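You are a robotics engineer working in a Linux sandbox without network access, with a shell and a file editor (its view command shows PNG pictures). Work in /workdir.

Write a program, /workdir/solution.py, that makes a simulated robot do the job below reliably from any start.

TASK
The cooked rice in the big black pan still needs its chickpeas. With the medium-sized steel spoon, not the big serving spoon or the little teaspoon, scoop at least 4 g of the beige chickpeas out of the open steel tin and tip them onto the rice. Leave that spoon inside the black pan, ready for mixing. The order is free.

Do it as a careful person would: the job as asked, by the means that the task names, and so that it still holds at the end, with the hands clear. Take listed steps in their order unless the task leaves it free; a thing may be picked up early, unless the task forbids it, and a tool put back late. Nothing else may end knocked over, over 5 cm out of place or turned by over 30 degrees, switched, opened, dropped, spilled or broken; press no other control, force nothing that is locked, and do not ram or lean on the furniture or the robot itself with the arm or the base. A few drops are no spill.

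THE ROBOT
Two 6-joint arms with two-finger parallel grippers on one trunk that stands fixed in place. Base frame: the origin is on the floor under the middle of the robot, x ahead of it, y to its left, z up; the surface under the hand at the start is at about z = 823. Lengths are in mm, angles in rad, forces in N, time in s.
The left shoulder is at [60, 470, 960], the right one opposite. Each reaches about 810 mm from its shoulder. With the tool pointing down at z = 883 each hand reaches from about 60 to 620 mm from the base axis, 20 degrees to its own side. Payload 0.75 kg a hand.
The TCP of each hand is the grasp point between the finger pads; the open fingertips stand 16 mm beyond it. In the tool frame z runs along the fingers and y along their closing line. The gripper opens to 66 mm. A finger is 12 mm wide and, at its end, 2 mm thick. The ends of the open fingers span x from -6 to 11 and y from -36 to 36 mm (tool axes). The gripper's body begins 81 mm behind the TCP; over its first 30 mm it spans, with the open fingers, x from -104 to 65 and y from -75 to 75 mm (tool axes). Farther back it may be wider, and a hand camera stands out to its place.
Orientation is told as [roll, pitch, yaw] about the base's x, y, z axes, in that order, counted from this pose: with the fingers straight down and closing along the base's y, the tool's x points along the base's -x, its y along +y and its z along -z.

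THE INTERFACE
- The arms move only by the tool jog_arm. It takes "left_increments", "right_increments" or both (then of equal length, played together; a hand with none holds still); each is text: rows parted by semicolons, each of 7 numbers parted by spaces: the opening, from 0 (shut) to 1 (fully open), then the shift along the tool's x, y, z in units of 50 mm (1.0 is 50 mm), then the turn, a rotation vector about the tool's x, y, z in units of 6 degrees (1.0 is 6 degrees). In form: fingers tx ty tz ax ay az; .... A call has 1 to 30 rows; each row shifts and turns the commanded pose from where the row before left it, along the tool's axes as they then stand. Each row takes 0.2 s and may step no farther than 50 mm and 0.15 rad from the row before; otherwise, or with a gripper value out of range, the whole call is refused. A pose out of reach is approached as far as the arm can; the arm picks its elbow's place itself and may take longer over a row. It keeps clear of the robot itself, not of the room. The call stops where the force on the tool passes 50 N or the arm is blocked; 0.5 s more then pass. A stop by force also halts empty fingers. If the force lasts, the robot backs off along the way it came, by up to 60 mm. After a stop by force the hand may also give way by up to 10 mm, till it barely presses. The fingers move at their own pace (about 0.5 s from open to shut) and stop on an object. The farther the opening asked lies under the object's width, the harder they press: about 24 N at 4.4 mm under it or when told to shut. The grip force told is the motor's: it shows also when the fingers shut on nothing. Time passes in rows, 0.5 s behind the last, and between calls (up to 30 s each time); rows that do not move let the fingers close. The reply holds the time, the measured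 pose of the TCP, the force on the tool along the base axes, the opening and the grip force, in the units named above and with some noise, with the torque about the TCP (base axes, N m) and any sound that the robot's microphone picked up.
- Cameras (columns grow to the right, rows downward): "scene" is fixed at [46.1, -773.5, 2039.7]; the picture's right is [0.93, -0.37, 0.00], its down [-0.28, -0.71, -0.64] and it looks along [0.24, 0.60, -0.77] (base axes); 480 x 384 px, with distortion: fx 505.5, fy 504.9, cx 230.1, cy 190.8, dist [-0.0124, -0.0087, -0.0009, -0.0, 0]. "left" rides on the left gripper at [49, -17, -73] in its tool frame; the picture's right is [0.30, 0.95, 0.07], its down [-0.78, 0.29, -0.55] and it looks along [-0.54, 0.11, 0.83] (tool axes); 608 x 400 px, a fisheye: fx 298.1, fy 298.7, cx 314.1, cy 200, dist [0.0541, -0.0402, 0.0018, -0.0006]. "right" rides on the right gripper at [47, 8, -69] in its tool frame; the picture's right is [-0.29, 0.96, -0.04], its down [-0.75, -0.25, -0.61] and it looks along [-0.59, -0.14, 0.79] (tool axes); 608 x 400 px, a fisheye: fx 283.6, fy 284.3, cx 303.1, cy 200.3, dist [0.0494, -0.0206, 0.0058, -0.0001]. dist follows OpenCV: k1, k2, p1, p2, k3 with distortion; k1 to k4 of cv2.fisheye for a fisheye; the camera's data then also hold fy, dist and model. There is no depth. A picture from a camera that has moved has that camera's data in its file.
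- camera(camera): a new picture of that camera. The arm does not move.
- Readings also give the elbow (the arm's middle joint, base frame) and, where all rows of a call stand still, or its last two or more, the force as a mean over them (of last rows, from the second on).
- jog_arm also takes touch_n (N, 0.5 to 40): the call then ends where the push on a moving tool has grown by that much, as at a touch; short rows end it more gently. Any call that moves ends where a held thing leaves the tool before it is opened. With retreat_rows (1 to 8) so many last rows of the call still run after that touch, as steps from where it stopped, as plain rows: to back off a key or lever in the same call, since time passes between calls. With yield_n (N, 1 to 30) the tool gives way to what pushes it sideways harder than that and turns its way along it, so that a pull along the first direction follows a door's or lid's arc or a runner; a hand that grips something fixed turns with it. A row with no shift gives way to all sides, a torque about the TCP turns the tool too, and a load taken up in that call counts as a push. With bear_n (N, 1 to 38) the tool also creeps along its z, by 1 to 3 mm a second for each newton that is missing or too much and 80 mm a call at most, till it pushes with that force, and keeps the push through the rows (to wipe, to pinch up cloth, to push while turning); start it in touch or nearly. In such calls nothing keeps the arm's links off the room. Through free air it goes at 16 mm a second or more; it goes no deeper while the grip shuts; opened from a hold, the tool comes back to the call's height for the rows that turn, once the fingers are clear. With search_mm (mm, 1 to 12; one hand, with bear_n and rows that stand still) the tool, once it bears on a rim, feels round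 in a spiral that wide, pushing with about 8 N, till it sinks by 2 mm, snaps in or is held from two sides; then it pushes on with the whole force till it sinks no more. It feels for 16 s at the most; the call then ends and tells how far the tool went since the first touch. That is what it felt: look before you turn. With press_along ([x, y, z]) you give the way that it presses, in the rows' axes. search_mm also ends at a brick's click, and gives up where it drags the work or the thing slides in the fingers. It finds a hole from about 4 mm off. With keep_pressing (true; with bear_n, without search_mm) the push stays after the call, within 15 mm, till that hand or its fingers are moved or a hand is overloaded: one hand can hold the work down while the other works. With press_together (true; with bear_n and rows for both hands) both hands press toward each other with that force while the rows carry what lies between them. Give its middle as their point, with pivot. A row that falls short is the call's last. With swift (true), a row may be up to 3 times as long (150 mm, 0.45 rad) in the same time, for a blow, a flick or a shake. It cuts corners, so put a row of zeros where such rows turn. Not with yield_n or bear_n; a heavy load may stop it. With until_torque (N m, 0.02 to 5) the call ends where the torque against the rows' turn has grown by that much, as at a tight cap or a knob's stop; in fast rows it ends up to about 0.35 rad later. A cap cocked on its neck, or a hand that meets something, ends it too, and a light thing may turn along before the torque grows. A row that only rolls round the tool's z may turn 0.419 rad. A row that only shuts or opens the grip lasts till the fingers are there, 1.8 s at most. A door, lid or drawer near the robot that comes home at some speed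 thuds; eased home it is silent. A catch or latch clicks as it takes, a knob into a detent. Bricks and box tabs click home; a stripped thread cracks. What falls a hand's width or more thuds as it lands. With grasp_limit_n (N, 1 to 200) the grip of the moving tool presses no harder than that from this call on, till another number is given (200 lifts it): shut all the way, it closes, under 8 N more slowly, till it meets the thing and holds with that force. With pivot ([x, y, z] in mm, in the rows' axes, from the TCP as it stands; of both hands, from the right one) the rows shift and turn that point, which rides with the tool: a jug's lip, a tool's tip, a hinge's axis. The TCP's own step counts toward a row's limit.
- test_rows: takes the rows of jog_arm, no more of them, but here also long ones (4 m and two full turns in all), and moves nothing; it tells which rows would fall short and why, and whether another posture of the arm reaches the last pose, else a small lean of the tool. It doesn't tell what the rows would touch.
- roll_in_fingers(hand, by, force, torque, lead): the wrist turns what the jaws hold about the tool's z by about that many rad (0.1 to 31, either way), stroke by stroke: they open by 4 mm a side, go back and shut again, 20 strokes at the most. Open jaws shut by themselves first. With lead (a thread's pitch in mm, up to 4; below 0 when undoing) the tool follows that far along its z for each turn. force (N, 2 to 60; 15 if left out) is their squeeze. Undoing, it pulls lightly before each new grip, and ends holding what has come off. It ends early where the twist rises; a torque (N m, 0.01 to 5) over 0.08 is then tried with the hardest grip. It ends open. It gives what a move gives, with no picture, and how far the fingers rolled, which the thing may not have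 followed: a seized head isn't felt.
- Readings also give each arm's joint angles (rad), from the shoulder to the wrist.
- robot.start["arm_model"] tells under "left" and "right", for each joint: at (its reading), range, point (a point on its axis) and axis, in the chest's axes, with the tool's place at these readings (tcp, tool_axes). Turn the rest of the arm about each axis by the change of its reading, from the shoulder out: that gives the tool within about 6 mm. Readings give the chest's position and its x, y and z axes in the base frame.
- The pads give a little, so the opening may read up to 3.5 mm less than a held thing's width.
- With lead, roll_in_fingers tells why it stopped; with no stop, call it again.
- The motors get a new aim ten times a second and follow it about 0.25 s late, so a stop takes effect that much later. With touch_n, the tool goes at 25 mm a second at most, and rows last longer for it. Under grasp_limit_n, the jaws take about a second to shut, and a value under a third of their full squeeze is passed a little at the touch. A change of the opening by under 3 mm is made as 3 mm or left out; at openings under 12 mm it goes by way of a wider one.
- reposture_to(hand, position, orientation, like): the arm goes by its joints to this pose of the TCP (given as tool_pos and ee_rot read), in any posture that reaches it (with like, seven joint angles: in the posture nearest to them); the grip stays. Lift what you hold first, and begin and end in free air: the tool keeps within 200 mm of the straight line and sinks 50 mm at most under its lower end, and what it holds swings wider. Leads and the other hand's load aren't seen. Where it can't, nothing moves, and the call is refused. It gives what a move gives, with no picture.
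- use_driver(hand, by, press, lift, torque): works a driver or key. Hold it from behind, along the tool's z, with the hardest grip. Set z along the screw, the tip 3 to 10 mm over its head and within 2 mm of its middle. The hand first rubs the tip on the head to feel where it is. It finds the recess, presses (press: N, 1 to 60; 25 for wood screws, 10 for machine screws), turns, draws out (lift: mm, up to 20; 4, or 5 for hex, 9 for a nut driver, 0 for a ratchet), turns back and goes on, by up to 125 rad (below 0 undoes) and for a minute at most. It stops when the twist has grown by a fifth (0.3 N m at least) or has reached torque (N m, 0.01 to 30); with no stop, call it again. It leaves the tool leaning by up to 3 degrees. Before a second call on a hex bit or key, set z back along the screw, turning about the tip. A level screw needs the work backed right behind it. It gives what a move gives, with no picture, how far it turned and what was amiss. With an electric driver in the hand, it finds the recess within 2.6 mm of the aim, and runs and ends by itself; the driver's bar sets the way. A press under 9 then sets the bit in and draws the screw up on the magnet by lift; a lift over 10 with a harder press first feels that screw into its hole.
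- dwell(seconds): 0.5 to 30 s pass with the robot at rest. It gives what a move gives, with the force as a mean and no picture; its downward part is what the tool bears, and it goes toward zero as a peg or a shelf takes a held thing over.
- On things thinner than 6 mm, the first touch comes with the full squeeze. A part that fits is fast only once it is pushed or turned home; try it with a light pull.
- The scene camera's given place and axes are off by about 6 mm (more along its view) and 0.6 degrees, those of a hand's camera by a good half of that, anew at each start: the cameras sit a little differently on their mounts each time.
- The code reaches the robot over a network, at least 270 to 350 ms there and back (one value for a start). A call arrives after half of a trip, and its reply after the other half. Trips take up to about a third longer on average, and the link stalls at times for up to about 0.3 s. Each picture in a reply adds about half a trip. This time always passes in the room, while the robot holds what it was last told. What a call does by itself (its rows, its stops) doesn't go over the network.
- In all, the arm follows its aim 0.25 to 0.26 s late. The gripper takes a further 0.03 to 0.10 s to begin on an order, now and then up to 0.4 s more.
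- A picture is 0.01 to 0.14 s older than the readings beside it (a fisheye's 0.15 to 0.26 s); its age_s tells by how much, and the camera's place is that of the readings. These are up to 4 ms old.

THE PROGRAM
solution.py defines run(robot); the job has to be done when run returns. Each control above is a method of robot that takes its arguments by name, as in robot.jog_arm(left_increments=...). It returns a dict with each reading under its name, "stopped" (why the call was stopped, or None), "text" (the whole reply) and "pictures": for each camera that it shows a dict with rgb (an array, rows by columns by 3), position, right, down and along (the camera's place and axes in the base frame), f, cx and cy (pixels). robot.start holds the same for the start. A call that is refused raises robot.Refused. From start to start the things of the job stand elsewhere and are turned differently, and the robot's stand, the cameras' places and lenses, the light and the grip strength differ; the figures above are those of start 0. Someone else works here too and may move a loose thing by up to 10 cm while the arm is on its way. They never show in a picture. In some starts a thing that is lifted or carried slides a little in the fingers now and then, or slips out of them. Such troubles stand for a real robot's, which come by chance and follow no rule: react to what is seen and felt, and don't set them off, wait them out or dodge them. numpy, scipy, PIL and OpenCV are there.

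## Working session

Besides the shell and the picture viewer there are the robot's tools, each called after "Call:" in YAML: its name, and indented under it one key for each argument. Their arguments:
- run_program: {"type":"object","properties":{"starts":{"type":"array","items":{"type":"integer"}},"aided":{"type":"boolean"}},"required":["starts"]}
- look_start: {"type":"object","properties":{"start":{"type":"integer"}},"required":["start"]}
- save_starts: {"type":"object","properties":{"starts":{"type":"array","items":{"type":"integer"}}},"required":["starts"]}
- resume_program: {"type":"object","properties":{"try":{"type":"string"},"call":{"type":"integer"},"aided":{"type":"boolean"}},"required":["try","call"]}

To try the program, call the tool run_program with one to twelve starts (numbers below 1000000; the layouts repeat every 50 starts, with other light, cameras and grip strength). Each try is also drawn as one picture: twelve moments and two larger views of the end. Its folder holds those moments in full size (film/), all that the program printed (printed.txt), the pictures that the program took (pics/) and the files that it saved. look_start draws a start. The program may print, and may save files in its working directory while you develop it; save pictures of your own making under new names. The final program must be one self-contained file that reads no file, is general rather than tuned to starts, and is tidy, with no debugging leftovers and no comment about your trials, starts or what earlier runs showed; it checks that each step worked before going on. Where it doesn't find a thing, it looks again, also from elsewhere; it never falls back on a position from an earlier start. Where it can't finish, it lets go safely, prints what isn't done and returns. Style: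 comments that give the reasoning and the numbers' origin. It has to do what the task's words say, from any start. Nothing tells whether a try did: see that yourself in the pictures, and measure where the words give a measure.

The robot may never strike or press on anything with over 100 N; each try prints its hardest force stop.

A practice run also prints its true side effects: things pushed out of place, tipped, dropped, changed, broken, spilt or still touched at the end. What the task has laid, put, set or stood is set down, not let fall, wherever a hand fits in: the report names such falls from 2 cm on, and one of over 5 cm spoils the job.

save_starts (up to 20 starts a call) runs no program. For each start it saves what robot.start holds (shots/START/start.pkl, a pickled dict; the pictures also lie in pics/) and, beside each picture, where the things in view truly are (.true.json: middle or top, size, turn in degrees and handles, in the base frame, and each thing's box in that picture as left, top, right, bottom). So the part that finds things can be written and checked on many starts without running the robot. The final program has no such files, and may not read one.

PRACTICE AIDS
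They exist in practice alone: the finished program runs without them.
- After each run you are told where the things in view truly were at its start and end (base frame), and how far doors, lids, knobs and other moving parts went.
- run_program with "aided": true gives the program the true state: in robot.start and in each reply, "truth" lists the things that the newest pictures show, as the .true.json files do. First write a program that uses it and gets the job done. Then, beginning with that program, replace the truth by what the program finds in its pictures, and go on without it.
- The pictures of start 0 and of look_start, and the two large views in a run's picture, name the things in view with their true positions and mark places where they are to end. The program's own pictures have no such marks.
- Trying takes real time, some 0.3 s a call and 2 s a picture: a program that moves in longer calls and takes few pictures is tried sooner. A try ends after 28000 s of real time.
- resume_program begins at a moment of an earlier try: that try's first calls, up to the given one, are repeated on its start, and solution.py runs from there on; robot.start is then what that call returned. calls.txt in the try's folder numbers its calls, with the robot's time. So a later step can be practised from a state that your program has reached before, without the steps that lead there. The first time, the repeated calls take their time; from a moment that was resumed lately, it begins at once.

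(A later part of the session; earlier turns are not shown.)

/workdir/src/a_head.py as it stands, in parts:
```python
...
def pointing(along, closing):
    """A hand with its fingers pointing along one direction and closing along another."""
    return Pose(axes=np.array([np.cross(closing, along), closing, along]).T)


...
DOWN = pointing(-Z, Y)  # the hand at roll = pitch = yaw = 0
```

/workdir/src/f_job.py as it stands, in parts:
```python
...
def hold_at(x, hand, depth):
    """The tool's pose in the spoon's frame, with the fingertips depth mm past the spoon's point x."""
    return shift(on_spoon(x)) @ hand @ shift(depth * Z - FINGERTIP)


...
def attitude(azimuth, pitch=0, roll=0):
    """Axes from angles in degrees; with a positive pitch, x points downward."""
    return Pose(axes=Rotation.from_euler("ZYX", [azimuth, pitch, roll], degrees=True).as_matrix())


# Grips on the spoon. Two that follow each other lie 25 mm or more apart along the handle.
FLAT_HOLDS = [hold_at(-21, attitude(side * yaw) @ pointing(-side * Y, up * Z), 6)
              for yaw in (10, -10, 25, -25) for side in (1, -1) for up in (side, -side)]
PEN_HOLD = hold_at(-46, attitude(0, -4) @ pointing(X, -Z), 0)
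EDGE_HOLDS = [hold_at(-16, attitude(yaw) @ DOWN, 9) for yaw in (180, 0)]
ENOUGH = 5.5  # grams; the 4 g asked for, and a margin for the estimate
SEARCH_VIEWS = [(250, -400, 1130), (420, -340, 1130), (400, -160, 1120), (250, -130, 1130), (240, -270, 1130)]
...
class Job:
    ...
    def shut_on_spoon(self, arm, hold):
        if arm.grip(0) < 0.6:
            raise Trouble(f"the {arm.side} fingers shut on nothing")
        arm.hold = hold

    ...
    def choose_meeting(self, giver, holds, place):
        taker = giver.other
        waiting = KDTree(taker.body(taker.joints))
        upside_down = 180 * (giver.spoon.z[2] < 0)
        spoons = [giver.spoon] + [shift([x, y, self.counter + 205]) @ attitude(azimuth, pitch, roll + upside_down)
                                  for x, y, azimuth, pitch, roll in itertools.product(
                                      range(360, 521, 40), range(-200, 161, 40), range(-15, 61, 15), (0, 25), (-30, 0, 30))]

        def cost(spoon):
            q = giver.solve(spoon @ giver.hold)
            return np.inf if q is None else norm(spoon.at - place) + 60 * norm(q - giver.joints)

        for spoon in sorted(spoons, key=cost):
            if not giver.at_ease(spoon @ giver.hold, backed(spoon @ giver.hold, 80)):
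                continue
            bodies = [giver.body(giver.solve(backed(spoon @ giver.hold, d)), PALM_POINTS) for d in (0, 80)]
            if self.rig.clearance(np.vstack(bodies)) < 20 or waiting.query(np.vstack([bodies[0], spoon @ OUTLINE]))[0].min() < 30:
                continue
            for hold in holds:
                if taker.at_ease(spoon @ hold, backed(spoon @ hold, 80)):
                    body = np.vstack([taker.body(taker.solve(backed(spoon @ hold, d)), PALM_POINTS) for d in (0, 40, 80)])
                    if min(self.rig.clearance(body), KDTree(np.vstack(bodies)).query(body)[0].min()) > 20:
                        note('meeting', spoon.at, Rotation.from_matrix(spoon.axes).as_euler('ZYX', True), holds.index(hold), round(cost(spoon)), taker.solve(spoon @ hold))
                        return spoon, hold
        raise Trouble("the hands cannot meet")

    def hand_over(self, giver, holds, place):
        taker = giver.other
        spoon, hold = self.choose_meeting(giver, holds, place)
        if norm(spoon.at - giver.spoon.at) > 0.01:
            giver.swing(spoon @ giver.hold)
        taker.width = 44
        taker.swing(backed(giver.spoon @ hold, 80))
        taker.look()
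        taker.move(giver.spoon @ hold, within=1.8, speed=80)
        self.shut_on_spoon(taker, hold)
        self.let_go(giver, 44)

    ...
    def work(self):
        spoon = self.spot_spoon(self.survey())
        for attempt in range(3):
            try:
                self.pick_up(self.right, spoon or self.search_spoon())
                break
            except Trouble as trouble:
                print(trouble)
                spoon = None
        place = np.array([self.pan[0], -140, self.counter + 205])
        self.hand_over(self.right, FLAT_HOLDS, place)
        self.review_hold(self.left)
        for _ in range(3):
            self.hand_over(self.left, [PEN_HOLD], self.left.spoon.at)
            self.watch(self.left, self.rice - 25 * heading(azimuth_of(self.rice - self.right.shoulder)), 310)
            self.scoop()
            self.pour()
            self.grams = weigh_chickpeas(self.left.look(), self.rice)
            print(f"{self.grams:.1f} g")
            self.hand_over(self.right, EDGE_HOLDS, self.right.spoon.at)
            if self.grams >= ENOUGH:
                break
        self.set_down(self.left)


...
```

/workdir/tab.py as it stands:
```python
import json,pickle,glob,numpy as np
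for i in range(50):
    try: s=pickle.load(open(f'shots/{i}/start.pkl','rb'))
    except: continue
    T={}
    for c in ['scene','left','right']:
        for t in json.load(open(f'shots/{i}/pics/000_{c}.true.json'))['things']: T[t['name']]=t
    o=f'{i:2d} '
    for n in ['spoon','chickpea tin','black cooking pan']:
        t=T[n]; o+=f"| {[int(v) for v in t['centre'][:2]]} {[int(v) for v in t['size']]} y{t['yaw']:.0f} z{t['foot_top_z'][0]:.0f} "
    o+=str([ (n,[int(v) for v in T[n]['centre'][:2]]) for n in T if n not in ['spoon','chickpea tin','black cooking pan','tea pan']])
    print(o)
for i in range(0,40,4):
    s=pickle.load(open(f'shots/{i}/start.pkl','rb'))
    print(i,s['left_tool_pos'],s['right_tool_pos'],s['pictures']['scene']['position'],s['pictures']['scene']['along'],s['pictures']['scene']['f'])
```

```bash
cd /workdir && ls dev runs old && cat dev/mk.sh dev/wrap.py dev/off.py dev/dry.py dev/inhand.py dev/t.sh dev/s.sh dev/st.py
```

```text
dev:
base0.py
base1.py
cal1.py
cal2.py
cal3.py
cal4.py
cal5.py
cal6.py
dry.py
e1.py
e2.py
e3.py
e4.py
e5.py
e6.py
e7.py
e8.py
e9.py
fit1.py
fr.py
fr2.py
fr3.py
gen_views.py
inhand.py
mk.sh
mont.py
off.py
s.sh
side.py
st.py
t.sh
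wrap.py
x1.py
x2.py
x3.py

old:
dry.py
f_job_016.py
off.py
src0
wrap.py

runs:
003_start0
004_start25
005_start25
006_start25
007_start25
008_start25
009_start25
010_start25
011_start10
011_start7
012_start0
013_start1
013_start10
013_start19
013_start25
013_start32
013_start7
014_start1
014_start13
014_start5
015_start0
015_start1
015_start11
015_start13
015_start18
015_start21
015_start23
015_start25
015_start30
015_start4
015_start5
015_start7
016_start0
016_start1
016_start10
016_start21
016_start25
016_start7
017_start1
017_start10
017_start21
017_start4
018_start10
019_start10
020_start10
#!/bin/bash
# mk.sh files... : builds solution.py from src, the given files and the logging wrapper
cd /workdir; cat src/*.py "$@" dev/wrap.py > solution.py; python -c "import ast;ast.parse(open('solution.py').read())"

# ======== development wrapper (not part of the final program) ========
import pickle, sys, traceback, time as _time
np.set_printoptions(precision=1, suppress=True, linewidth=200)
LOG = []
_out = open('trace.txt', 'w'); _print = print
def note(*a, **k): _print(*a, **k, file=_out, flush=True)
def print(*a, **k): note('>>', *a, **k); _print(*a, **k)
def _tag():
    f = sys._getframe(2); names = []
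    while f:
        n = f.f_code.co_name
        if n in ('run', '_run'): break
        if n not in ('_send', '_play', 'follow', 'through', 'call', '<lambda>', '<listcomp>'): names.append(f'{n}')
        f = f.f_back
    return '/'.join(names[::-1][-3:])
JOB = []
_init = Job.__init__
def _init2(s, robot): JOB.append(s); _init(s, robot)
Job.__init__ = _init2
def _plain(v):
    if isinstance(v, Pose): return ('Pose', v.at.tolist(), v.axes.tolist())
    if isinstance(v, np.ndarray): return ('array', v.tolist()) if v.size < 200 else ('big', v.shape, __import__('base64').b64encode(__import__('zlib').compress(np.round(v * 100).astype(np.int16).tobytes())))
    if isinstance(v, (list, tuple)): return [_plain(x) for x in v]
    if isinstance(v, np.generic): return v.item()
    return v if isinstance(v, (int, float, str, bool)) else None
def _rich(v):
    if isinstance(v, tuple): return Pose(v[1], np.array(v[2])) if v[0] == 'Pose' else np.array(v[1]) if v[0] == 'array' else np.frombuffer(__import__('zlib').decompress(__import__('base64').b64decode(v[2])), np.int16).reshape(v[1]) / 100
    return [_rich(x) for x in v] if isinstance(v, list) else v
def _parts(j): return dict(job=j, rig=j.rig, left=j.left, right=j.right)
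def _state():
    if JOB: return {n: {k: _plain(v) for k, v in vars(o).items() if k not in ('rig', 'left', 'right', 'robot', 'reading', 'aim')} for n, o in _parts(JOB[0]).items()}
def restore(robot, state):
    j = Job(robot)
    for n, o in _parts(j).items(): vars(o).update({k: _rich(v) for k, v in state[n].items()})
    return j
class Spy:
    def __init__(s, robot):
        s._r = robot; s.Refused = robot.Refused; s.n = 0
        s.start = robot.start
        if 't' not in s.start:
            s.start = dict(robot.dwell(seconds=0.5)); s.n += 1
        s.last = s.start; s.truth = {}; s._take(s.start)
        LOG.append(dict(n=0, tag='start', kind='start', r=dict(s.start)))
    def _take(s, r):
        T = r.get('truth') or []
        if isinstance(T, dict): T = T['things']
        for t in T: s.truth[t['name']] = dict(t, n=s.n)
        if 't' in r: s.last = r
    def __getattr__(s, name):
        def call(**kw):
            tag = _tag(); r = getattr(s._r, name)(**kw); s.n += 1; s._take(r)
            e = dict(n=s.n, tag=tag, kind=name, kw={k: v for k, v in kw.items() if 'incr' not in k}, r=dict(r))
            arm = sys._getframe(1).f_locals.get('self')
            if isinstance(arm, Arm): e.update(side=arm.side, cal={a.side: (a.offset.copy(), a.mount.copy(), a.stand.at, a.stand.axes) for a in (arm.rig.left, arm.rig.right)})
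            if name == 'jog_arm':
                side = arm.side; e.update(aim=arm.aim.copy(), way=arm.way.astype(int), width=arm.width, state=_state())
                old = arm.rig.reading; arm.rig.reading = r; P = arm.pose; arm.rig.reading = old
                path = sys._getframe(2).f_locals.get('path'); o = f"  #{s.n} t{r['t']:.0f} {side[0].upper()} {tag} p{P.at}"
                if path is not None: o += f" err{P.at - arm.forward(path[-1]).at}"; e['goal'] = path[-1]
                o += f" op{r['left_opening']}/{r['right_opening']} F{np.round(r[side + '_wrist_force']).astype(int)}"
                t = s.truth.get('spoon')
                if t and t['n'] == s.n and t.get('handles'):
                    h = np.array(t['handles'][0]); c = np.array(t['centre'])
                    if norm(c - P.at) < 130: o += f" | c{P.inverse @ c} h{P.inverse @ h} y{t['yaw']:.0f} t{t['tilt']}"
                if r['stopped']: o += ' STOP ' + r['stopped']
                snd = [l for l in r['text'].split('\n') if 'sound' in l.lower() or 'heard' in l.lower()]
                note(o, *snd)
            elif name == 'camera':
                e['reading'] = {k: v for k, v in s.last.items() if k not in ('pictures', 'text', 'truth', 'arm_model')}
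                note(f"  #{s.n} cam {kw['camera']} {tag}")
            LOG.append(e); return r
        return call
_run = run
def run(robot):
    spy = Spy(robot)
    try: _run(spy)
    except Exception as e: note('CRASH', traceback.format_exc()); _print('CRASH', repr(e)[:150])
    finally: pickle.dump(LOG, open('log.pkl', 'wb')); note('CPU', _time.process_time())
# offline helpers
import sys,glob,pickle,json,os
_src=''.join(open(f).read() for f in sorted(glob.glob('/workdir/src/*.py')))
exec(compile(_src,'src','exec'))
np.set_printoptions(precision=1,suppress=True,linewidth=200)
A=lambda *v: np.array(v,float)
class Fake:
    def __init__(s,i): s.start=pickle.load(open(f'/workdir/shots/{i}/start.pkl','rb'))
def things(i):
    T={}
    for c in ['scene','left','right']:
        for t in json.load(open(f'/workdir/shots/{i}/pics/000_{c}.true.json'))['things']: T[t['name'] if t['name']!='steel tumbler' else 'tumbler%d'%t['centre'][0]]=t
    return T
def log(run): return pickle.load(open(f'/workdir/runs/{run}/log.pkl','rb'))
def tr(r,name):
    T=r.get('truth') or []
    if isinstance(T,dict): T=T['things']
    for t in T:
        if t['name']==name: return t
def pictures(run,cal='last'):
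    """rig and the Picture objects of a run, with the run's last calibration"""
    L=log(run); rig=Rig(type('F',(),dict(start=L[0]['r']))); out=[]
    for e in L:
        for k,v in e.get('cal',{}).items(): a=getattr(rig,k); a.offset,a.mount,a.stand=v[0],v[1],Pose(*v[2:])
    T={}
    for e in L:
        t=e['r'].get('truth') or []
        for x in (t['things'] if isinstance(t,dict) else t): T[x['name']]=x
        if e['kind']=='camera' and e['kw']['camera']!='scene':
            s=e['kw']['camera']; rig.reading=e['reading']; P=Picture(e['r']['pictures'][s],getattr(rig,s)); P.n=e['n']; P.tag=e['tag']; P.truth=dict(T); P.e=e; out.append(P)
    if run.startswith('015'):
        f=f'/workdir/runs/{run}/cal.pkl'
        if not os.path.exists(f): print('cal',calibrate((rig.left,rig.right),out[:20])); pickle.dump([(a.offset,a.mount,a.stand.at,a.stand.axes) for a in (rig.left,rig.right)],open(f,'wb'))
        for a,v in zip((rig.left,rig.right),pickle.load(open(f,'rb'))): a.offset,a.mount,a.stand=v[0],v[1],Pose(*v[2:])
        for P in out: P.place()
    return rig,out
def draw(P,*poses,text=''):
    im=cv2.resize(P.rgb[...,::-1].astype(np.uint8),None,fx=1,fy=1)
    for pose,c in zip(poses,[(0,255,0),(0,0,255),(255,255,0)]):
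        for p in P.project(pose@OUTLINE): cv2.circle(im,tuple((p*16).astype(int).clip(-99999,99999).tolist()),12,c,-1,cv2.LINE_AA,4)
    cv2.putText(im,text,(4,392),0,0.5,(0,255,255),1); return im
def sheet(ims,cols=3,scale=1,out='/tmp/m.png'):
    ims=list(ims)
    while len(ims)%cols: ims.append(ims[0]*0)
    cv2.imwrite(out,cv2.resize(np.vstack([np.hstack(ims[i:i+cols]) for i in range(0,len(ims),cols)]),None,fx=scale,fy=scale,interpolation=cv2.INTER_AREA))
# kinematic dry run of the job's planners with true places in place of perception
exec(open('/workdir/dev/off.py').read().replace("exec(compile(_src,","exec(compile(_src.replace('/ 1000','* 0'),"))
import traceback,time
class Dry:
    Refused=RuntimeError
    def __init__(s,i): s.start=Fake(i).start; s.r=dict(s.start); s.t=0; s.worst={}; s.carried=0
    def reposture_to(s,**kw): return s.r
    def jog_arm(s,**kw):
        side='left' if 'left_increments' in kw else 'right'; arm=getattr(s.rig,side); other=arm.other
        f=sys._getframe(1); names=[]
        while f: names.append(f.f_code.co_name); f=f.f_back
        P=arm.pose; tree=KDTree(other.body(other.joints,PALM_POINTS))
        tag=[n for n in names if n in ('pick_up','hand_over','scoop','pour','watch','set_down','work','<module>')][0]
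        for row in kw[side+'_increments'].split(';'):
            v=np.array(row.split(),float); P=P@shift(v[1:4]*50)@turn(v[4:]*np.pi/30); s.t+=0.2
            if arm.hold is not None: s.carried+=50*norm(v[1:4])
            full=P@(HAND_POINTS if arm.hold is None else np.vstack([HAND_POINTS,arm.hold.inverse@OUTLINE]))
            for k,c in (('obs',s.rig.clearance(full if 'swing' in names else P@PALM_POINTS)),('hand',tree.query(full if 'swing' in names or tag!='hand_over' else P@PALM_POINTS)[0].min())):
                if c<s.worst.get(k,(999,))[0]: s.worst[k]=(round(c),tag,'swing' in names)
        q=arm.aim.copy(); s.r=dict(s.r,stopped=None,text=''); s.t+=0.9
        s.r[side+'_opening']=max(v[0]*66,2 if arm.hold is PEN_HOLD else 4); s.r[side+'_joint angles']=np.insert(q*[-1,1,1,-1,1,-1] if side=='left' else q,2,0)
        return s.r
Arm.look=lambda s: None
NOTES=[]
def note(*a): NOTES.append(' '.join(map(str,a)).replace('np.float64',''))
def setup(i,seed=None):
    global fit_spoon,find_tin,find_pan,weigh_chickpeas
    T=things(i); d=Dry(i); job=Job(d); d.rig=job.rig; z0=T['chickpea tin']['foot_top_z'][0]
    S=shift([*T['spoon']['centre'][:2],z0])@turn(T['spoon']['yaw']*DEG*Z)
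    def survey():
        job.left.park(); job.right.swing(view_pose(240,-270,1130)); d.worst={}
        job.counter=z0; job.rice_depth=-47; job.note_tin([A(*T['chickpea tin']['centre'][:2],z0+100)]); job.note_pan([A(*T['black cooking pan']['centre'][:2],z0+89)])
        job.rig.obstacles.update({k:(A(*t['centre'][:2],z0+92),0,37) for k,t in T.items() if k.startswith('tumbler')},counter=((z0+15)*Z,0,2000))
    job.survey=survey; job.spot_spoon=lambda p:S; grams=iter([3,9,9,9] if os.environ.get('TWICE') else [9]*3)
    fit_spoon=lambda p,g,*d:(g,1,1); find_tin=lambda *a:[job.tin]; find_pan=lambda *a:[job.pan]; weigh_chickpeas=lambda *a:next(grams)
    return job,d
if __name__=='__main__':
    _p=print
    def print(*a): NOTES.append('>> '+' '.join(map(str,a)))
    for i in eval(sys.argv[1]):
        NOTES.clear(); job,d=setup(i); t=time.time()
        try: job.work(); _p(i,'ok',round(d.t),round(d.carried),d.worst,round(time.time()-t))
        except Exception as e: _p(i,'FAIL',repr(e),[(f.name,f.lineno) for f in traceback.extract_tb(e.__traceback__)][2:])
        if len(sys.argv)>2: _p('    '+'\n    '.join(n for n in dict.fromkeys(NOTES) if not n.startswith(('close','tin seen','pan seen','review'))))
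# inhand.py run... : spoon's handle point in the right hand, frame shift removed, with gravity in tool axes
exec(open('/workdir/dev/off.py').read())
import re
for run in sys.argv[1:]:
    L=log(run); rig=Rig(type('F',(),dict(start=L[0]['r'])))
    for e in L:
        for k,v in e.get('cal',{}).items(): a=getattr(rig,k); a.offset,a.mount,a.stand=v[0],v[1],Pose(*v[2:])
    line=[l for l in open(f'/workdir/runs/{run}/trace.txt') if l.startswith('counter')][0]
    v=[float(x) for x in re.findall(r'-?\d+\.?\d*',line)]
    T=things(int(run.split('start')[1])%50)
    d=(A(*v[1:3])-T['chickpea tin']['centre'][:2]+A(*v[4:6])-T['black cooking pan']['centre'][:2])/2
    d=A(*d,v[0]-T['chickpea tin']['foot_top_z'][0]); print(run,'shift',d)
    for e in L:
        t=tr(e['r'],'spoon')
        if e['kind']!='jog_arm' or not t or not t.get('handles') or e['r']['right_opening']>3 or e['side']!='right' and 'let_go' not in e['tag']: continue
        rig.reading=e['r']; P=rig.right.pose
        print(f"#{e['n']} t{e['r']['t']:.0f} {e['tag'][-22:]:22} op{e['r']['right_opening']} f{e['r']['right_finger_force']:.0f} c{P.inverse@(d+t['centre'])} h{P.inverse@(d+t['handles'][0])} g{-10*P.axes[2]}")
#!/bin/bash
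# t.sh run [from [to]] : the trace after the survey, shortened
grep -v "survey/" /workdir/runs/$1/trace.txt | awk -v a=${2:-0} -v b=${3:-9999} '/^  #/{n=substr($1,2)+0} n>=a&&n<=b' | grep -v "^  File\|^    \|Traceback" | sed 's/work\///; s/  */ /g; s/\[ /[/g; s/ \]/]/g; s/; the commanded pose.*//' | cut -c1-230
#!/bin/bash
# s.sh run : only the spoon's place in the hand
/workdir/dev/t.sh "$@" | grep "| c\|STOP\|>>" | sed 's/ p\[[^]]*\]//; s/ F\[[^]]*\]//; s/shut_on_spoon/shut/' | { [ -z "$ERR" ] && sed 's/ err\[[^]]*\]//' || cat; }
# st.py run call : the job's state after that call, as a literal
exec(open('/workdir/dev/off.py').read())
import re
run,n=sys.argv[1],int(sys.argv[2]); L=log(run); e=[e for e in L if e['n']<=n and e['kind']=='jog_arm'][-1]
if 'state' in e: S=e['state']
else:
    line=[l for l in open(f'/workdir/runs/{run}/trace.txt') if l.startswith('counter')][0]; v=[float(x) for x in re.findall(r'-?\d+\.?\d*',line)]
    S=dict(job=dict(counter=v[0],tin=('array',v[1:4]),rice=('array',v[4:7]),pan=('array',v[4:6]+[v[0]+89])),rig=dict(obstacles=[[('array',v[1:4]),42]]))
    for s,c in e['cal'].items(): S[s]=dict(offset=('array',c[0].tolist()),mount=('array',c[1].tolist()),stand=('Pose',c[2].tolist(),c[3].tolist()))
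print('STATE =',repr(S))
```

```bash
cd /workdir && cat old/f_job_016.py; python tab.py
```

```text
# ------------------------------------------------------------------ the job

def hold_at(x, hand, depth):
    """The tool's pose in the spoon's frame, with the fingertips depth mm past the spoon's point x."""
    return shift(on_spoon(x)) @ hand @ shift(depth * Z - FINGERTIP)


def backed(pose, distance):
    return pose @ shift(-distance * Z)


PEN_HOLD = hold_at(-46, turn(-4 * DEG * Y) @ pointing(X, -Z), 0)
SEARCH_VIEWS = [(250, -400, 1130), (420, -340, 1130), (400, -160, 1120), (250, -130, 1130), (240, -270, 1130)]
ENTER = [(0, 112, 72), (-3, 45, 72)]
DIG = [(0, 28, 70), (8, 16, 66), (24, 15, 57), (39, 19, 50)]
RAISE = [(41, 32, 45), (41, 51, 36), (41, 76, 20), (41, 96, 8), (40, 108, 4), (34, 130, -1), (20, 165, -6), (0, 190, -8)]


class Job:
    def __init__(self, robot):
        self.rig = Rig(robot)
        self.left, self.right = self.rig.left, self.rig.right

    def survey(self):
        pictures = []
        self.right.park()
        for arm in (self.left, self.right):
            self.left.park()
            for view in LOOK_ROUND[arm.side]:
                arm.swing(view_pose(*view))
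                pictures.append(arm.look())
        if not calibrate((self.left, self.right), pictures):
            raise Trouble("the pictures of the two hands do not fit together")
        pictures = [p for p in pictures if p.tool.z[2] < -0.8]
        self.counter = 820 + find_level(pictures, grid(120, 200, 2) + [460, -250, 820], range(-25, 26))
        level = self.counter * Z
        tins = find_rounds(pictures, tan_parts, (30, TIN_RADIUS, 54), level + [430, -100, TIN_HEIGHT], (250, 330), 2, 0.5)
        pans = find_rounds(pictures, bright_lines, PAN_RADIUS + np.array([-3, 3, 18]), level + [470, 200, PAN_HEIGHT], (220, 300), 2, 0.2)
        if not tins or not pans:
            raise Trouble("the tin or the pan is not in view")
        self.tin, self.pan = tins[0], pans[0]
        tumblers = find_rounds(pictures, bright_parts, (26, TUMBLER_RADIUS, 48), level + [490, -200, TUMBLER_HEIGHT], (230, 320), 2, 0.42)
        self.rig.obstacles = [(self.tin, TIN_RADIUS), (self.pan + 25 * Z, PAN_RADIUS + 35)] + [(t, TUMBLER_RADIUS) for t in tumblers if norm(t - self.tin) > 60]
        foot = self.pan - PAN_HEIGHT * Z
        self.rice = foot + Z * find_level(pictures, grid(60, 60, 1.5) + foot, range(20, 70))
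        note('counter', self.counter, 'tin', self.tin, 'rice', self.rice, self.rice[2] - self.counter, tumblers)
        return pictures

    def spot_spoon(self, pictures):
        middle = np.array([440, -260, self.counter])
        fits = [fit_spoon(pictures, guess, (6, 3, 0, 0, 0, 3)) for p in pictures[-5:] for guess in spoon_guesses(p, middle, 300)]
        pose, contrast, share = max(fits, key=lambda fit: fit[1] * fit[2])
        note('spot', pose.at, azimuth_of(pose.x) / DEG, contrast, share, sorted(round(float(f[1] * f[2]), 2) for f in fits if norm(f[0].at - pose.at) > 15 or f[0].x @ pose.x < 0.9)[-2:])
        return pose if contrast * share > 0.65 else None

    def search_spoon(self):
        pictures = []
        self.right.width = FULL_OPENING
        for view in SEARCH_VIEWS:
            self.right.swing(view_pose(*view))
            pictures.append(self.right.look())
        spoon = self.spot_spoon(pictures)
        if spoon is None:
            raise Trouble("the spoon is not in view")
        return spoon

    def choose_hold(self, arm, spoon):
        options = []
        for yaw, pitch, roll in itertools.product((0, 180), range(-40, 41, 10), range(-20, 21, 10)):
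            hold = hold_at(10, turn(roll * DEG * X) @ turn(pitch * DEG * Y) @ turn(yaw * DEG * Z) @ DOWN, 10.5)
            way = [backed(spoon @ hold, d) for d in (130, 80, 40, 0)]
            if all(arm.solve(pose) is not None for pose in way):
                room = min(self.rig.clearance(pose @ HAND_POINTS) for pose in way)
                room = min(room, 8 + min(self.rig.clearance(pose @ hold.inverse @ OUTLINE) for pose in way[:3]))
                options.append((abs(pitch) + 2 * abs(roll) + 8 * max(0, 14 - room) + 12 * (yaw == 0), room, (yaw, pitch, roll), hold))
        if not options:
            raise Trouble("the spoon lies out of reach")
        best = min(options, key=lambda option: option[0])
        note('hold', best[:3])
        return best[-1]

    def shut_on_spoon(self, arm, hold):
        if arm.grip(0) < 0.6:
            raise Trouble(f"the {arm.side} fingers shut on nothing")
        arm.hold = hold

    def let_go(self, arm, width, back):
        arm.hold = None
        arm.grip(width)
        arm.move(backed(arm.pose, back))

    def pick_up(self, arm, spoon):
        hold = self.choose_hold(arm, spoon)
        arm.width = FULL_OPENING
        arm.swing(backed(spoon @ hold, 130))
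        arm.width = 40
        arm.move(backed(spoon @ hold, 50), within=3)
        seen, contrast, share = fit_spoon([arm.look()], spoon, (3, 2, 0, 0, 0, 1.5))
        note('close', (spoon.inverse @ seen).at, spoon.turn_to(seen) / DEG, contrast, share)
        if contrast < 0.4:
            arm.move(backed(spoon @ hold, 130))
            raise Trouble("the spoon is no longer where it was")
        spoon = seen
        arm.width = 26
        arm.move(spoon @ hold, within=1.5, speed=60)
        arm.look()
        self.shut_on_spoon(arm, hold)
        arm.move(backed(spoon @ hold, 130), speed=100)
        arm.look()

    def choose_meeting(self, by_left):
        options = []
        for x, y, azimuth, roll in itertools.product(range(340, 541, 40), range(-260, -59, 40), (-15, 0, 15), (30, 50, 70)):
            left = shift([x, y, self.counter + 235]) @ turn(azimuth * DEG * Z) @ pointing(-Y, X) @ turn(roll * DEG * Z)
            spoon = left @ by_left.inverse
            stations = [(self.left, left), (self.left, backed(left, 70)), (self.right, spoon @ self.right.hold), (self.right, backed(spoon @ self.right.hold, 90)),
                        (self.right, spoon @ PEN_HOLD), (self.right, backed(spoon @ PEN_HOLD, 75)), (self.right, shift(90 * left.z) @ backed(spoon @ PEN_HOLD, 75))]
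            joints = [arm.solve(pose) for arm, pose in stations]
            if all(q is not None and q[4] > 0.35 and q[2] > 0.75 for q in joints):
                free = self.rig.clearance(np.array([[x, y, 0]]))
                options.append((abs(x - self.pan[0]) + 0.7 * max(0, 100 - free) + abs(azimuth) + abs(roll - 50) / 4, (x, y, azimuth, roll), spoon))
        best = min(options, key=lambda option: option[0])
        note('meeting', best[:2], len(options))
        return best[-1]

    def regrasp(self):
        left, right = self.left, self.right
        by_left = hold_at(-20, pointing(Z, Y), 13)
        right.swing(self.choose_meeting(by_left) @ right.hold)
        goal = right.pose @ right.hold.inverse @ by_left
        left.width = 36
        left.swing(backed(goal, 70))
        left.look()
        left.move(goal, within=1.5, speed=80)
        self.shut_on_spoon(left, by_left)
        self.let_go(right, 36, 90)
        goal = left.pose @ by_left.inverse @ PEN_HOLD
        right.look()
        right.width = 50
        right.swing(shift(90 * left.pose.z) @ backed(goal, 75))
        right.move(backed(goal, 75))
        right.move(goal, within=1.5, speed=80)
        right.look()
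        self.shut_on_spoon(right, PEN_HOLD)
        self.let_go(left, 36, 70)
        left.width = FULL_OPENING
        left.park()

    def spoon_way(self, foot, azimuth, stations):
        """Hand poses that put the spoon's tip at (ahead, height, pitch[, roll]) over the point foot."""
        return [shift(foot) @ turn(azimuth * Z) @ shift([ahead, 0, height]) @ turn(pitch * DEG * Y)
                @ turn(sum(roll) * DEG * X) @ shift(-TIP) @ self.right.hold for ahead, height, pitch, *roll in stations]

    def choose_way(self, feet, offsets, stations):
        for foot, offset in itertools.product(feet, offsets):
            azimuth = azimuth_of(foot - self.right.shoulder) + offset * DEG
            way = self.spoon_way(foot, azimuth, stations)
            path = self.right.plan(way)
            if path is not None and path[:, 4].min() > 0.3 and path[:, 2].min() > 0.5 and min(self.rig.clearance(pose @ HAND_POINTS) for pose in way) > 10:
                note('way', foot, offset, min((pose @ HAND_POINTS)[:, 2].min() for pose in way) - self.counter)
                return foot, azimuth
        raise Trouble("the spoon cannot be brought there")

    def scoop(self):
        right = self.right
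        hover = (0, 125, 60)
        foot, azimuth = self.choose_way([self.tin - TIN_HEIGHT * Z], (-25, -15, -35, 20, 30, -45, 0), [hover] + ENTER + DIG + RAISE)
        right.swing(self.spoon_way(foot, azimuth, [(0, 150, 50)])[0])
        right.move(*self.spoon_way(foot, azimuth, [hover]))
        picture = right.look()
        tins = find_rounds([picture], tan_parts, (30, TIN_RADIUS, 54), self.tin, (120, 120), 1, 0.4)
        note('tin seen', [t - self.tin for t in tins])
        right.move(*self.spoon_way(foot, azimuth, ENTER), speed=60)
        right.move(*self.spoon_way(foot, azimuth, DIG), speed=25, spin=0.2)
        right.look()
        right.move(*self.spoon_way(foot, azimuth, RAISE), speed=28, spin=0.2)
        right.look()

    def pour(self):
        right = self.right
        toward = heading(azimuth_of(self.rice - right.shoulder))
        stations = [(0, 200, -8), (0, 130, 8), (0, 60, 25), (0, 35, 38), (0, 35, 38, 60), (0, 130, 25)]
        foot, azimuth = self.choose_way([self.rice - toward * d for d in (25, 45, 60, 75)], (-20, -10, 20, 0), stations)
        way = self.spoon_way(foot, azimuth, stations)
        right.move(shift((way[0].at - right.pose.at) * Z) @ right.pose, way[0], speed=80, spin=0.3)
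        right.move(*way[1:5], speed=60, spin=0.4)
        right.move(way[5])
        right.look()

    def watch(self, arm, target, distance):
        """Look at a point from about so far, 20 degrees off the fingers' line, where they hide nothing."""
        eye = np.array([50, 0, -70]) + distance * (turn(-20 * DEG * Y) @ Z)
        for lean in range(0, 61, 5):
            pose = view_pose(*target, azimuth_of(target - arm.shoulder) / DEG, lean) @ shift(-eye)
            if arm.solve(pose) is not None:
                arm.swing(pose)
                return arm.look()
        raise Trouble("there is no view of that place")

    def lay_spoon(self):
        left, right = self.left, self.right
        options = []
        for x, y, azimuth, pitch, yaw in itertools.product(range(340, 541, 40), range(-60, 141, 40), (30, 50, 70, 90), (10, 25), (0, 180)):
            by_left = hold_at(-5, turn(yaw * DEG * Z) @ DOWN, 10)
            spoon = shift([x, y, self.counter + 190]) @ turn(azimuth * DEG * Z) @ turn(pitch * DEG * Y)
            stations = [(left, spoon @ by_left), (left, backed(spoon @ by_left, 60)), (right, spoon @ right.hold), (right, backed(spoon @ right.hold, 80))]
            joints = [arm.solve(pose) for arm, pose in stations]
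            if all(q is not None and q[4] > 0.35 and q[2] > 0.75 for q in joints):
                options.append((norm((spoon.at - self.pan)[:2]) + 20 * abs(joints[0][5]), (x, y, azimuth, pitch, yaw), spoon, by_left))
        cost, what, spoon, by_left = min(options, key=lambda option: option[0])
        note('second meeting', cost, what, len(options))
        right.swing(spoon @ right.hold)
        goal = right.pose @ right.hold.inverse @ by_left
        left.width = 36
        left.swing(backed(goal, 60))
        left.look()
        left.move(goal, within=1.5, speed=80)
        self.shut_on_spoon(left, by_left)
        self.let_go(right, 30, 80)
        right.park()
        toward = heading(azimuth_of(self.rice - left.shoulder))
        rest = shift(self.rice - 15 * toward) @ turn(azimuth_of(spoon.x) * Z) @ by_left
        left.move(shift(85 * Z) @ rest)
        left.move(shift(12 * Z) @ rest, speed=80, within=2)
        left.look()
        left.move(shift(-2 * Z) @ rest, speed=25)
        left.look()
        self.let_go(left, 24, 85)
        left.width = FULL_OPENING
        self.watch(left, self.rice, 300)

    def work(self):
        spoon = self.spot_spoon(self.survey())
        self.watch(self.left, self.rice, 250)
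        self.left.park()
        for attempt in range(3):
            try:
                self.pick_up(self.right, spoon or self.search_spoon())
                break
            except Trouble as trouble:
                print(trouble)
                spoon = None
        self.regrasp()
        for _ in range(2):
            self.scoop()
            self.pour()
            self.right.swing(self.spoon_way(np.array([self.tin[0], -220, self.counter]), 0.5, [(0, 150, 40)])[0])
            self.watch(self.left, self.rice, 250)
            self.left.park()
        self.lay_spoon()


def run(robot):
    Job(robot).work()
 0 | [408, -154] [189, 39, 18] y168 z823 | [490, -2] [84, 84, 100] y-65 z823 | [470, 329] [369, 312, 113] y-54 z823 [('steel tumbler', [573, 77])]
 1 | [291, -346] [189, 39, 18] y103 z821 | [404, -180] [84, 84, 100] y93 z821 | [442, 124] [369, 312, 113] y-37 z821 [('steel tumbler', [516, -286])]
 2 | [401, -351] [189, 39, 18] y-166 z828 | [458, -198] [84, 84, 100] y-109 z828 | [440, 55] [369, 312, 113] y-71 z828 [('steel tumbler', [624, -334]), ('teaspoon', [586, -462])]
 3 | [361, -390] [189, 39, 18] y9 z827 | [452, -188] [84, 84, 100] y98 z827 | [460, 44] [369, 312, 113] y-165 z827 [('sponge', [384, 589]), ('chickpea tin lid', [590, 347]), ('steel tumbler', [571, -182]), ('dish brush', [382, 784]), ('dish cloth', [609, 648])]
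 4 | [328, -164] [189, 39, 18] y165 z812 | [348, 62] [84, 84, 100] y93 z812 | [421, 354] [369, 312, 113] y-1 z812 [('steel rice spoon', [491, -369]), ('large burner knob', [616, -494])]
 5 | [515, -178] [189, 39, 18] y-148 z811 | [506, -10] [84, 84, 100] y44 z811 | [585, 238] [369, 312, 113] y-169 z811 []
 6 | [398, -222] [189, 39, 18] y117 z824 | [290, -129] [84, 84, 100] y63 z824 | [448, 252] [369, 312, 113] y-178 z824 [('steel tumbler', [556, -65])]
 7 | [288, -262] [189, 39, 18] y-74 z819 | [365, -106] [84, 84, 100] y11 z819 | [442, 190] [369, 312, 113] y-78 z819 [('steel tumbler', [600, -220])]
 8 | [323, -325] [189, 39, 18] y113 z822 | [321, -157] [84, 84, 100] y132 z822 | [443, 102] [369, 312, 113] y180 z822 [('steel tumbler', [542, -286])]
 9 | [383, -312] [189, 39, 18] y-141 z814 | [414, -166] [84, 84, 100] y-5 z814 | [489, 148] [369, 312, 113] y96 z814 [('steel tumbler', [638, -184])]
10 | [331, -268] [189, 39, 18] y17 z814 | [460, -95] [84, 84, 100] y-39 z814 | [421, 196] [369, 312, 113] y-94 z814 [('steel tumbler', [572, -72])]
11 | [431, -250] [189, 39, 18] y-31 z813 | [505, -128] [84, 84, 100] y-96 z813 | [423, 134] [369, 312, 113] y111 z813 [('steel tumbler', [623, -88])]
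12 | [469, -304] [189, 39, 18] y99 z823 | [352, -124] [84, 84, 100] y-166 z823 | [435, 176] [369, 312, 113] y108 z823 [('steel tumbler', [613, -179])]
13 | [389, -185] [189, 39, 18] y-90 z814 | [262, -85] [84, 84, 100] y-140 z814 | [471, 210] [369, 312, 113] y-22 z814 [('steel tumbler', [586, -188])]
14 | [294, -277] [189, 39, 18] y87 z816 | [351, -129] [84, 84, 100] y-171 z816 | [513, 142] [369, 312, 113] y-19 z816 [('steel tumbler', [561, -283])]
15 | [299, -345] [189, 39, 18] y70 z829 | [381, -171] [84, 84, 100] y-166 z829 | [350, 133] [369, 312, 113] y-100 z829 [('steel tumbler', [498, -334])]
16 | [441, -276] [189, 39, 18] y106 z820 | [354, -110] [84, 84, 100] y-97 z820 | [469, 169] [369, 312, 113] y78 z820 [('steel tumbler', [648, -102])]
17 | [421, -159] [189, 39, 18] y155 z822 | [445, 16] [84, 84, 100] y-12 z822 | [410, 295] [369, 312, 113] y-63 z822 [('steel tumbler', [619, -127])]
18 | [530, -241] [189, 39, 18] y9 z820 | [464, -52] [84, 84, 100] y-119 z820 | [581, 274] [369, 312, 113] y-79 z820 []
19 | [402, -342] [189, 39, 18] y145 z813 | [331, -107] [84, 84, 100] y-19 z813 | [462, 198] [369, 312, 113] y-100 z813 [('steel tumbler', [602, -264])]
20 | [375, -301] [189, 39, 18] y-172 z821 | [349, -163] [84, 84, 100] y-144 z821 | [389, 107] [369, 312, 113] y-161 z821 [('steel tumbler', [644, -149])]
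21 | [303, -296] [189, 39, 18] y-11 z824 | [393, -191] [84, 84, 100] y-97 z829 | [487, 95] [369, 312, 113] y88 z829 [('steel tumbler', [620, -301])]
22 | [401, -286] [189, 39, 18] y6 z823 | [478, -131] [84, 84, 100] y173 z823 | [504, 122] [369, 312, 113] y117 z823 [('steel tumbler', [599, -262])]
23 | [453, -209] [189, 39, 18] y-143 z823 | [456, -71] [84, 84, 100] y101 z823 | [609, 252] [369, 312, 113] y-90 z823 []
24 | [381, -128] [189, 39, 18] y-92 z811 | [518, -149] [84, 84, 100] y-129 z811 | [479, 181] [369, 312, 113] y-165 z811 []
25 | [392, -296] [189, 39, 18] y-3 z826 | [431, -86] [84, 84, 100] y-176 z826 | [460, 177] [369, 312, 113] y175 z826 [('steel tumbler', [627, -191])]
26 | [394, -342] [189, 39, 18] y26 z829 | [374, -166] [84, 84, 100] y-37 z829 | [404, 135] [369, 312, 113] y-171 z829 [('steel tumbler', [558, -298])]
27 | [438, -250] [189, 39, 18] y-36 z817 | [522, -61] [84, 84, 100] y62 z817 | [519, 231] [369, 312, 113] y-82 z817 [('steel tumbler', [628, -48])]
28 | [462, -300] [189, 39, 18] y94 z819 | [346, -126] [84, 84, 100] y-132 z819 | [517, 138] [369, 312, 113] y176 z819 [('steel tumbler', [590, -265])]
29 | [395, -329] [189, 39, 18] y-130 z813 | [393, -173] [84, 84, 100] y-165 z813 | [529, 92] [369, 312, 113] y-170 z813 [('steel tumbler', [611, -289])]
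30 | [296, -243] [189, 39, 18] y-59 z815 | [425, -250] [84, 84, 100] y172 z815 | [459, 95] [369, 312, 113] y75 z815 [('steel tumbler', [565, -314])]
31 | [344, -289] [189, 39, 18] y106 z812 | [457, -145] [84, 84, 100] y67 z812 | [427, 134] [369, 312, 113] y-96 z812 [('steel tumbler', [658, -153])]
32 | [475, -292] [189, 39, 18] y-95 z820 | [477, -98] [84, 84, 100] y148 z820 | [462, 197] [369, 312, 113] y-85 z820 [('steel tumbler', [633, -85])]
33 | [504, -192] [189, 39, 18] y-168 z817 | [434, -24] [84, 84, 100] y-177 z817 | [431, 267] [369, 312, 113] y-96 z817 [('steel tumbler', [630, -62])]
34 | [477, -218] [189, 39, 18] y29 z810 | [533, -83] [84, 84, 100] y-53 z810 | [520, 205] [369, 312, 113] y170 z810 [('steel tumbler', [624, -171])]
35 | [387, -311] [189, 39, 18] y166 z819 | [399, -181] [84, 84, 100] y-138 z819 | [550, 153] [369, 312, 113] y94 z819 [('steel tumbler', [635, -302])]
36 | [464, -316] [189, 39, 18] y68 z815 | [429, -86] [84, 84, 100] y-15 z815 | [496, 158] [369, 312, 113] y-178 z815 [('steel tumbler', [618, -197])]
37 | [510, -367] [189, 39, 18] y110 z825 | [391, -174] [84, 84, 100] y-25 z825 | [422, 120] [369, 312, 113] y-79 z825 []
38 | [319, -260] [189, 39, 18] y-13 z821 | [434, -83] [84, 84, 100] y-86 z821 | [439, 154] [369, 312, 113] y153 z821 [('steel tumbler', [596, -122])]
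39 | [322, -385] [189, 39, 18] y35 z822 | [450, -270] [84, 84, 100] y-159 z822 | [448, 135] [369, 312, 113] y13 z822 [('steel tumbler', [570, -149])]
0 [282.0, 215.4, 1123.4] [300.2, -469.6, 1157.2] [  46.1 -773.5 2039.7] [ 0.2376  0.5968 -0.7664] 505.5
4 [310.7, 281.0, 1171.5] [300.5, -470.2, 1157.4] [ 910.9 -220.2 1776.3] [-0.6294  0.1825 -0.7553] 368.9
8 [286.2, 51.0, 1120.0] [295.4, -196.4, 1122.0] [ 675.1 -490.6 1717.2] [-0.3842  0.414  -0.8252] 468.6
12 [274.7, 95.8, 1122.0] [263.0, -122.5, 1121.8] [ 708.8  428.6 1769.3] [-0.4203 -0.4378 -0.7948] 529.1
16 [268.2, 110.3, 1118.7] [309.8, -172.5, 1118.2] [ 897.6  545.6 2029.4] [-0.4426 -0.4131 -0.7959] 529.1
20 [283.4, 65.2, 1119.7] [330.4, -257.6, 1121.0] [ 661.6  362.2 1727.6] [-0.4358 -0.4263 -0.7927] 518.7
24 [267.3, 113.2, 1110.8] [261.5, -125.1, 1109.8] [ 672.6  588.3 1603.2] [-0.3247 -0.626  -0.709 ] 518.7
28 [277.0, 85.6, 1117.2] [265.9, -116.6, 1117.3] [ 736.3 -614.6 1598.5] [-0.3501  0.6115 -0.7096] 366.8
32 [261.8, 126.4, 1118.9] [275.8, -90.6, 1118.5] [ 826.4 -523.2 1641.7] [-0.4868  0.4694 -0.7367] 398.6
36 [277.9, 84.7, 1114.2] [258.4, -132.6, 1113.7] [ 806.9 -715.6 1455.7] [-0.4269  0.7053 -0.566 ] 357.0
```

```bash
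cd /workdir && ls runs/016_start0 runs/016_start0/film | head -40; dev/t.sh 016_start0 | head -90
```

```text
runs/016_start0:
calls.txt
film
film.png
log.pkl
pics
printed.txt
solution.py
trace.txt

runs/016_start0/film:
00_0s.png
01_14s.png
02_33s.png
03_46s.png
04_61s.png
05_76s.png
06_88s.png
07_114s.png
08_132s.png
09_151s.png
10_172s.png
11_192s.png
counter 822 tin [490. -6. 922.] rice [472. 324. 866.] 44.0 [array([572., 72., 914.]), array([642., -68., 914.])]
spot [406.9 -158.5 822.] 167.33172632900582 0.8079173546284437 1.0 [0.48, 0.49]
 #44 t108 L watch/swing p[437.4 338.2 1031.1] err[-1.2 2.3 0.1] op66.0/66.0 F[-13 5 -5]
 #45 cam left watch/look
 #46 t111 L park/swing p[229.1 471.3 1121.1] err[-0.9 1.3 1.1] op66.0/66.0 F[10 -2 7]
hold (0, np.float64(53.76798215289405), (180, 0, 0))
 #47 t114 R pick_up/swing p[401.9 -161.1 972.3] err[1.9 -4.1 0.5] op66.0/66.0 F[-14 -12 -4]
 #48 t116 R pick_up/move p[402.3 -159.3 892.4] err[2.3 -2.2 0.7] op66.0/40.0 F[3 2 6] | c[-28.7 29.6 60.4] h[-55.1 30.6 60.5] y170 t14
 #49 t117 R pick_up/move p[401.5 -158.2 891.4] err[1.4 -1.2 -0.3] op66.0/40.0 F[3 2 6] | c[-71.1 80.3 59.5] h[-95.6 90.1 59.5] y-173 t14
 #50 cam right pick_up/look
close [-4.9 5.6 0.] [0. 0. -6.8] 0.10670401155948639 0.8088235
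 #51 t120 R pick_up/move p[400.6 -156.2 965.3] err[0.5 0.8 -6.4] op66.0/40.0 F[-2 -1 -10]
>> the spoon is no longer where it was
 #52 t123 R search_spoon/swing p[245.5 -399.4 1133.7] err[-4.5 0.6 3.7] op66.0/66.0 F[8 6 9]
 #53 cam right search_spoon/look
 #54 t126 R search_spoon/swing p[420. -341. 1132.2] err[0. -1. 2.2] op66.0/66.0 F[-17 -6 -14]
 #55 cam right search_spoon/look
 #56 t129 R search_spoon/swing p[399.6 -157.9 1119.] err[-0.4 2.1 -1.] op66.0/66.0 F[-19 -18 -18]
 #57 cam right search_spoon/look
 #58 t132 R search_spoon/swing p[252.6 -127.4 1123.4] err[2.6 2.6 -6.6] op66.0/66.0 F[12 18 12]
 #59 cam right search_spoon/look
 #60 t135 R search_spoon/swing p[237.8 -270.7 1133.8] err[-2.2 -0.7 3.8] op66.0/66.0 F[7 11 11]
 #61 cam right search_spoon/look
spot [490.6 -102.8 822.] -169.61837453800672 0.7207852602005005 1.0 [0.49, 0.49]
hold (40, np.float64(14.114280579303575), (180, 40, 0))
 #62 t143 R pick_up/swing p[397.4 -121.6 940.6] err[0.1 -1.7 -1.4] op66.0/66.0 F[2 2 6]
 #63 t145 R pick_up/move p[449.1 -113.9 879.9] err[1.2 -3.3 -0.8] op66.0/40.0 F[-10 -12 3] | c[-2. 10.6 63.9] h[-22.2 9.9 80.8] y-173 t14
 #64 t146 R pick_up/move p[448.5 -111.6 880.9] err[0.6 -1. 0.2] op66.0/40.0 F[-9 -13 2] | c[-0.9 8.3 64.8] h[-21. 7.7 81.8] y-173 t14
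 #65 cam right pick_up/look
close [-1.7 0.4 0.] [0. 0. -4.5] 0.5036402940750122 0.86764705
 #66 t149 R pick_up/move p[482.8 -105. 842.5] err[1.6 -1. 0.2] op66.0/26.0 F[-10 -13 4] | c[1.4 8.3 12.6] h[-18.7 9.6 29.6] y-173 t14
 #67 t150 R pick_up/move p[481.7 -104.5 841.8] err[0.5 -0.5 -0.6] op66.0/26.0 F[-8 -12 3] | c[-0. 7.8 12.7] h[-20.2 9.2 29.5] y-173 t14
 #68 cam right pick_up/look
 #69 t152 R pick_up/shut_on_spoon/grip p[480.9 -103.7 841.8] op66.0/5.8 F[-7 -9 4] | c[-0.4 5.9 13.1] h[-20.5 5.3 29.7] y-175 t12
 #70 t155 R pick_up/move p[397.9 -114.2 934.7] err[-0.1 -1.7 -7.3] op66.0/5.8 F[9 14 -4] | c[0.2 4.5 13.7] h[-19.9 4. 30.3] y-175 t12
 #71 cam right pick_up/look
meeting (np.float64(15.277994194877525), (460, -140, 0, 50)) 18
 #72 t161 R regrasp/swing p[369.5 -92.9 917.6] err[1.2 -0.1 -2.6] op66.0/5.2 F[-18 -11 0] | c[-1.9 1.5 13.6] h[-25.5 -0.2 26.8] y-86 t64
 #73 t166 R regrasp/swing p[487.2 -153.7 1035.5] err[1. 1.2 0.5] op66.0/5.2 F[-24 -6 4] | c[5.3 -0.1 17.3] h[-18. -1.7 30.1] y16 t75
 #74 t172 L regrasp/swing p[460.5 -68.6 1056.] err[-1. 0. -1.2] op36.0/5.2 F[-15 15 1] | c[26.9 2.6 69.4] h[1.5 4.3 74.4] y16 t75
 #75 cam left regrasp/look
 #76 t175 L regrasp/move p[461.1 -139.7 1053.3] err[0. -1.1 -4.1] op36.0/5.2 F[-19 22 1] | c[24.5 3.2 -1.8] h[-0.8 5.5 3.3] y16 t75
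 #77 t177 L regrasp/move p[461.3 -139.8 1055.] err[0.2 -1.2 -2.4] op36.0/5.2 F[2 -1 -1] | c[25.5 1.9 -1.9] h[0.1 4. 3.2] y16 t75
 #78 t178 L regrasp/move p[461.6 -139.8 1056.7] err[0.5 -1.2 -0.7] op36.0/5.2 F[-1 2 0] | c[26.3 0.4 -2.] h[1. 2.5 3.2] y16 t75
 #79 t179 L regrasp/shut_on_spoon/grip p[462. -139.8 1056.6] op6.0/4.5 F[0 0 0] | c[26.6 -0.6 -1.9] h[-0.1 1.7 2.3] y13 t67
 #80 t180 R regrasp/let_go/grip p[488.5 -154.6 1036.2] op1.8/35.5 F[-5 -1 3] | c[4.6 5.6 17.7] h[-16.6 1.2 32.7] y7 t51
 #81 t182 R regrasp/let_go/move p[532.9 -223.4 1000.1] err[0.8 0.6 1.1] op1.5/35.5 F[-29 -3 6] | c[4.1 7.6 107.2] h[-17.1 3.2 122.2] y7 t51
 #82 cam right regrasp/look
 #83 t188 R regrasp/swing p[409.5 -137.6 1030.2] err[16.9 -10.6 -9.4] op1.5/52.5 F[38 11 2] | c[17.7 -28.9 -35.2] h[0. -9.4 -38.4] y-42 t50
 #84 t192 R regrasp/swing p[361.4 -178.3 1063.] err[-15.5 43.1 -70.] op1.5/51.0 F[-11 -10 -7] | c[5.4 -22.1 -26.6] h[-19. -19.9 -15.6] y-137 t26 STOP stopped in row 15 (right hand): the arm was blocked (hand on the other arm)
<run_path>.Trouble: the right arm stopped: stopped in row 15 (right hand): the arm was blocked (hand on the other arm)

CPU 23.477819549
```

View /workdir/start0/pics/000_scene.png

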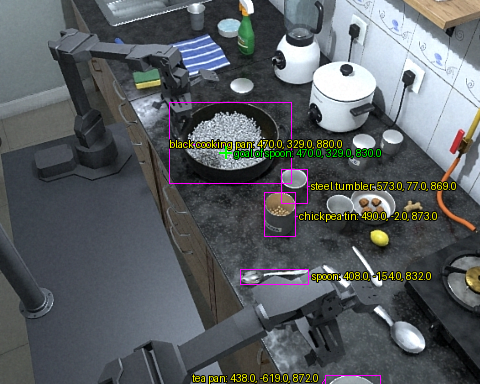

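```bash
cd /workdir && python - <<'E'
import re
p='src/f_job.py'; s=open(p).read()
s=s.replace('''FLAT_HOLDS = [hold_at(-21, attitude(side * yaw) @ pointing(-side * Y, up * Z), 6)
              for yaw in (10, -10, 25, -25) for side in (1, -1) for up in (side, -side)]
PEN_HOLD = hold_at(-46, attitude(0, -4) @ pointing(X, -Z), 0)
EDGE_HOLDS = [hold_at(-16, attitude(yaw) @ DOWN, 9) for yaw in (180, 0)]
''','''FLAT_HOLDS = [[hold_at(-21, attitude(0, -10, -side * slant) @ attitude(side * yaw) @ pointing(-side * Y, up * Z), 7)
               for slant in (18, 0)] for yaw in (0, -15, 15) for side in (1, -1) for up in (side, -side)]
PEN_HOLD = hold_at(-46, attitude(0, -4) @ pointing(X, -Z), 0)
EDGE_HOLDS = [[hold_at(-16, attitude(yaw) @ DOWN, 9)] * 2 for yaw in (180, 0)]
''')
s=s.replace("(0, 25), (-30, 0, 30))]","(0, 25), (-25, 0, 25, 50))]")
s=s.replace('''            for hold in holds:
                if taker''','''            for i, (hold, settled) in enumerate(holds):
                if taker''')
s=s.replace("holds.index(hold)","i").replace("return spoon, hold\n","return spoon, hold, settled\n")
s=s.replace("spoon, hold = self.choose_meeting","spoon, hold, settled = self.choose_meeting").replace("self.shut_on_spoon(taker, hold)","self.shut_on_spoon(taker, settled)")
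s=s.replace("[PEN_HOLD], self.left","[[PEN_HOLD] * 2], self.left")
open(p,'w').write(s)
E
export OMP_NUM_THREADS=1; python dev/dry.py "[0,1,21]" v
```

```text
0 FAIL Trouble('the spoon cannot be brought there') [('scoop', 838), ('choose_way', 834)]
    hold (0, (34.0), (180, 0, 0))
    meeting [ 400. -200. 1028.] [60.  0.  0.] 4 202 [-1.2  1.   0.9  2.5  0.7 -0.7]
    meeting [ 402.8 -201.6 1028.6] [ 56.9  -0.5 -17.6] 0 0 [ 0.2 -0.1  2.6  2.3  1.2  1.7]
1 FAIL Trouble('the spoon cannot be brought there') [('scoop', 838), ('choose_way', 834)]
    hold (0, (34.0), (180, 0, 0))
    meeting [ 360. -200. 1026.] [60.  0.  0.] 4 183 [-1.3  1.   1.   2.5  0.7 -0.7]
    meeting [ 363.1 -201.9 1026.6] [ 56.9  -0.5 -17.7] 0 0 [ 0.3 -0.2  2.7  2.4  1.2  1.6]
21 FAIL Trouble('the hands cannot meet') [('hand_over', 807), ('choose_meeting', 803)]
    hold (0, (18.532156641354746), (180, 0, 0))
    meeting [ 480. -120. 1034.] [-15.   0.  25.] 8 90 [-0.8  0.8  0.9 -1.6  0.9 -2.8]
```

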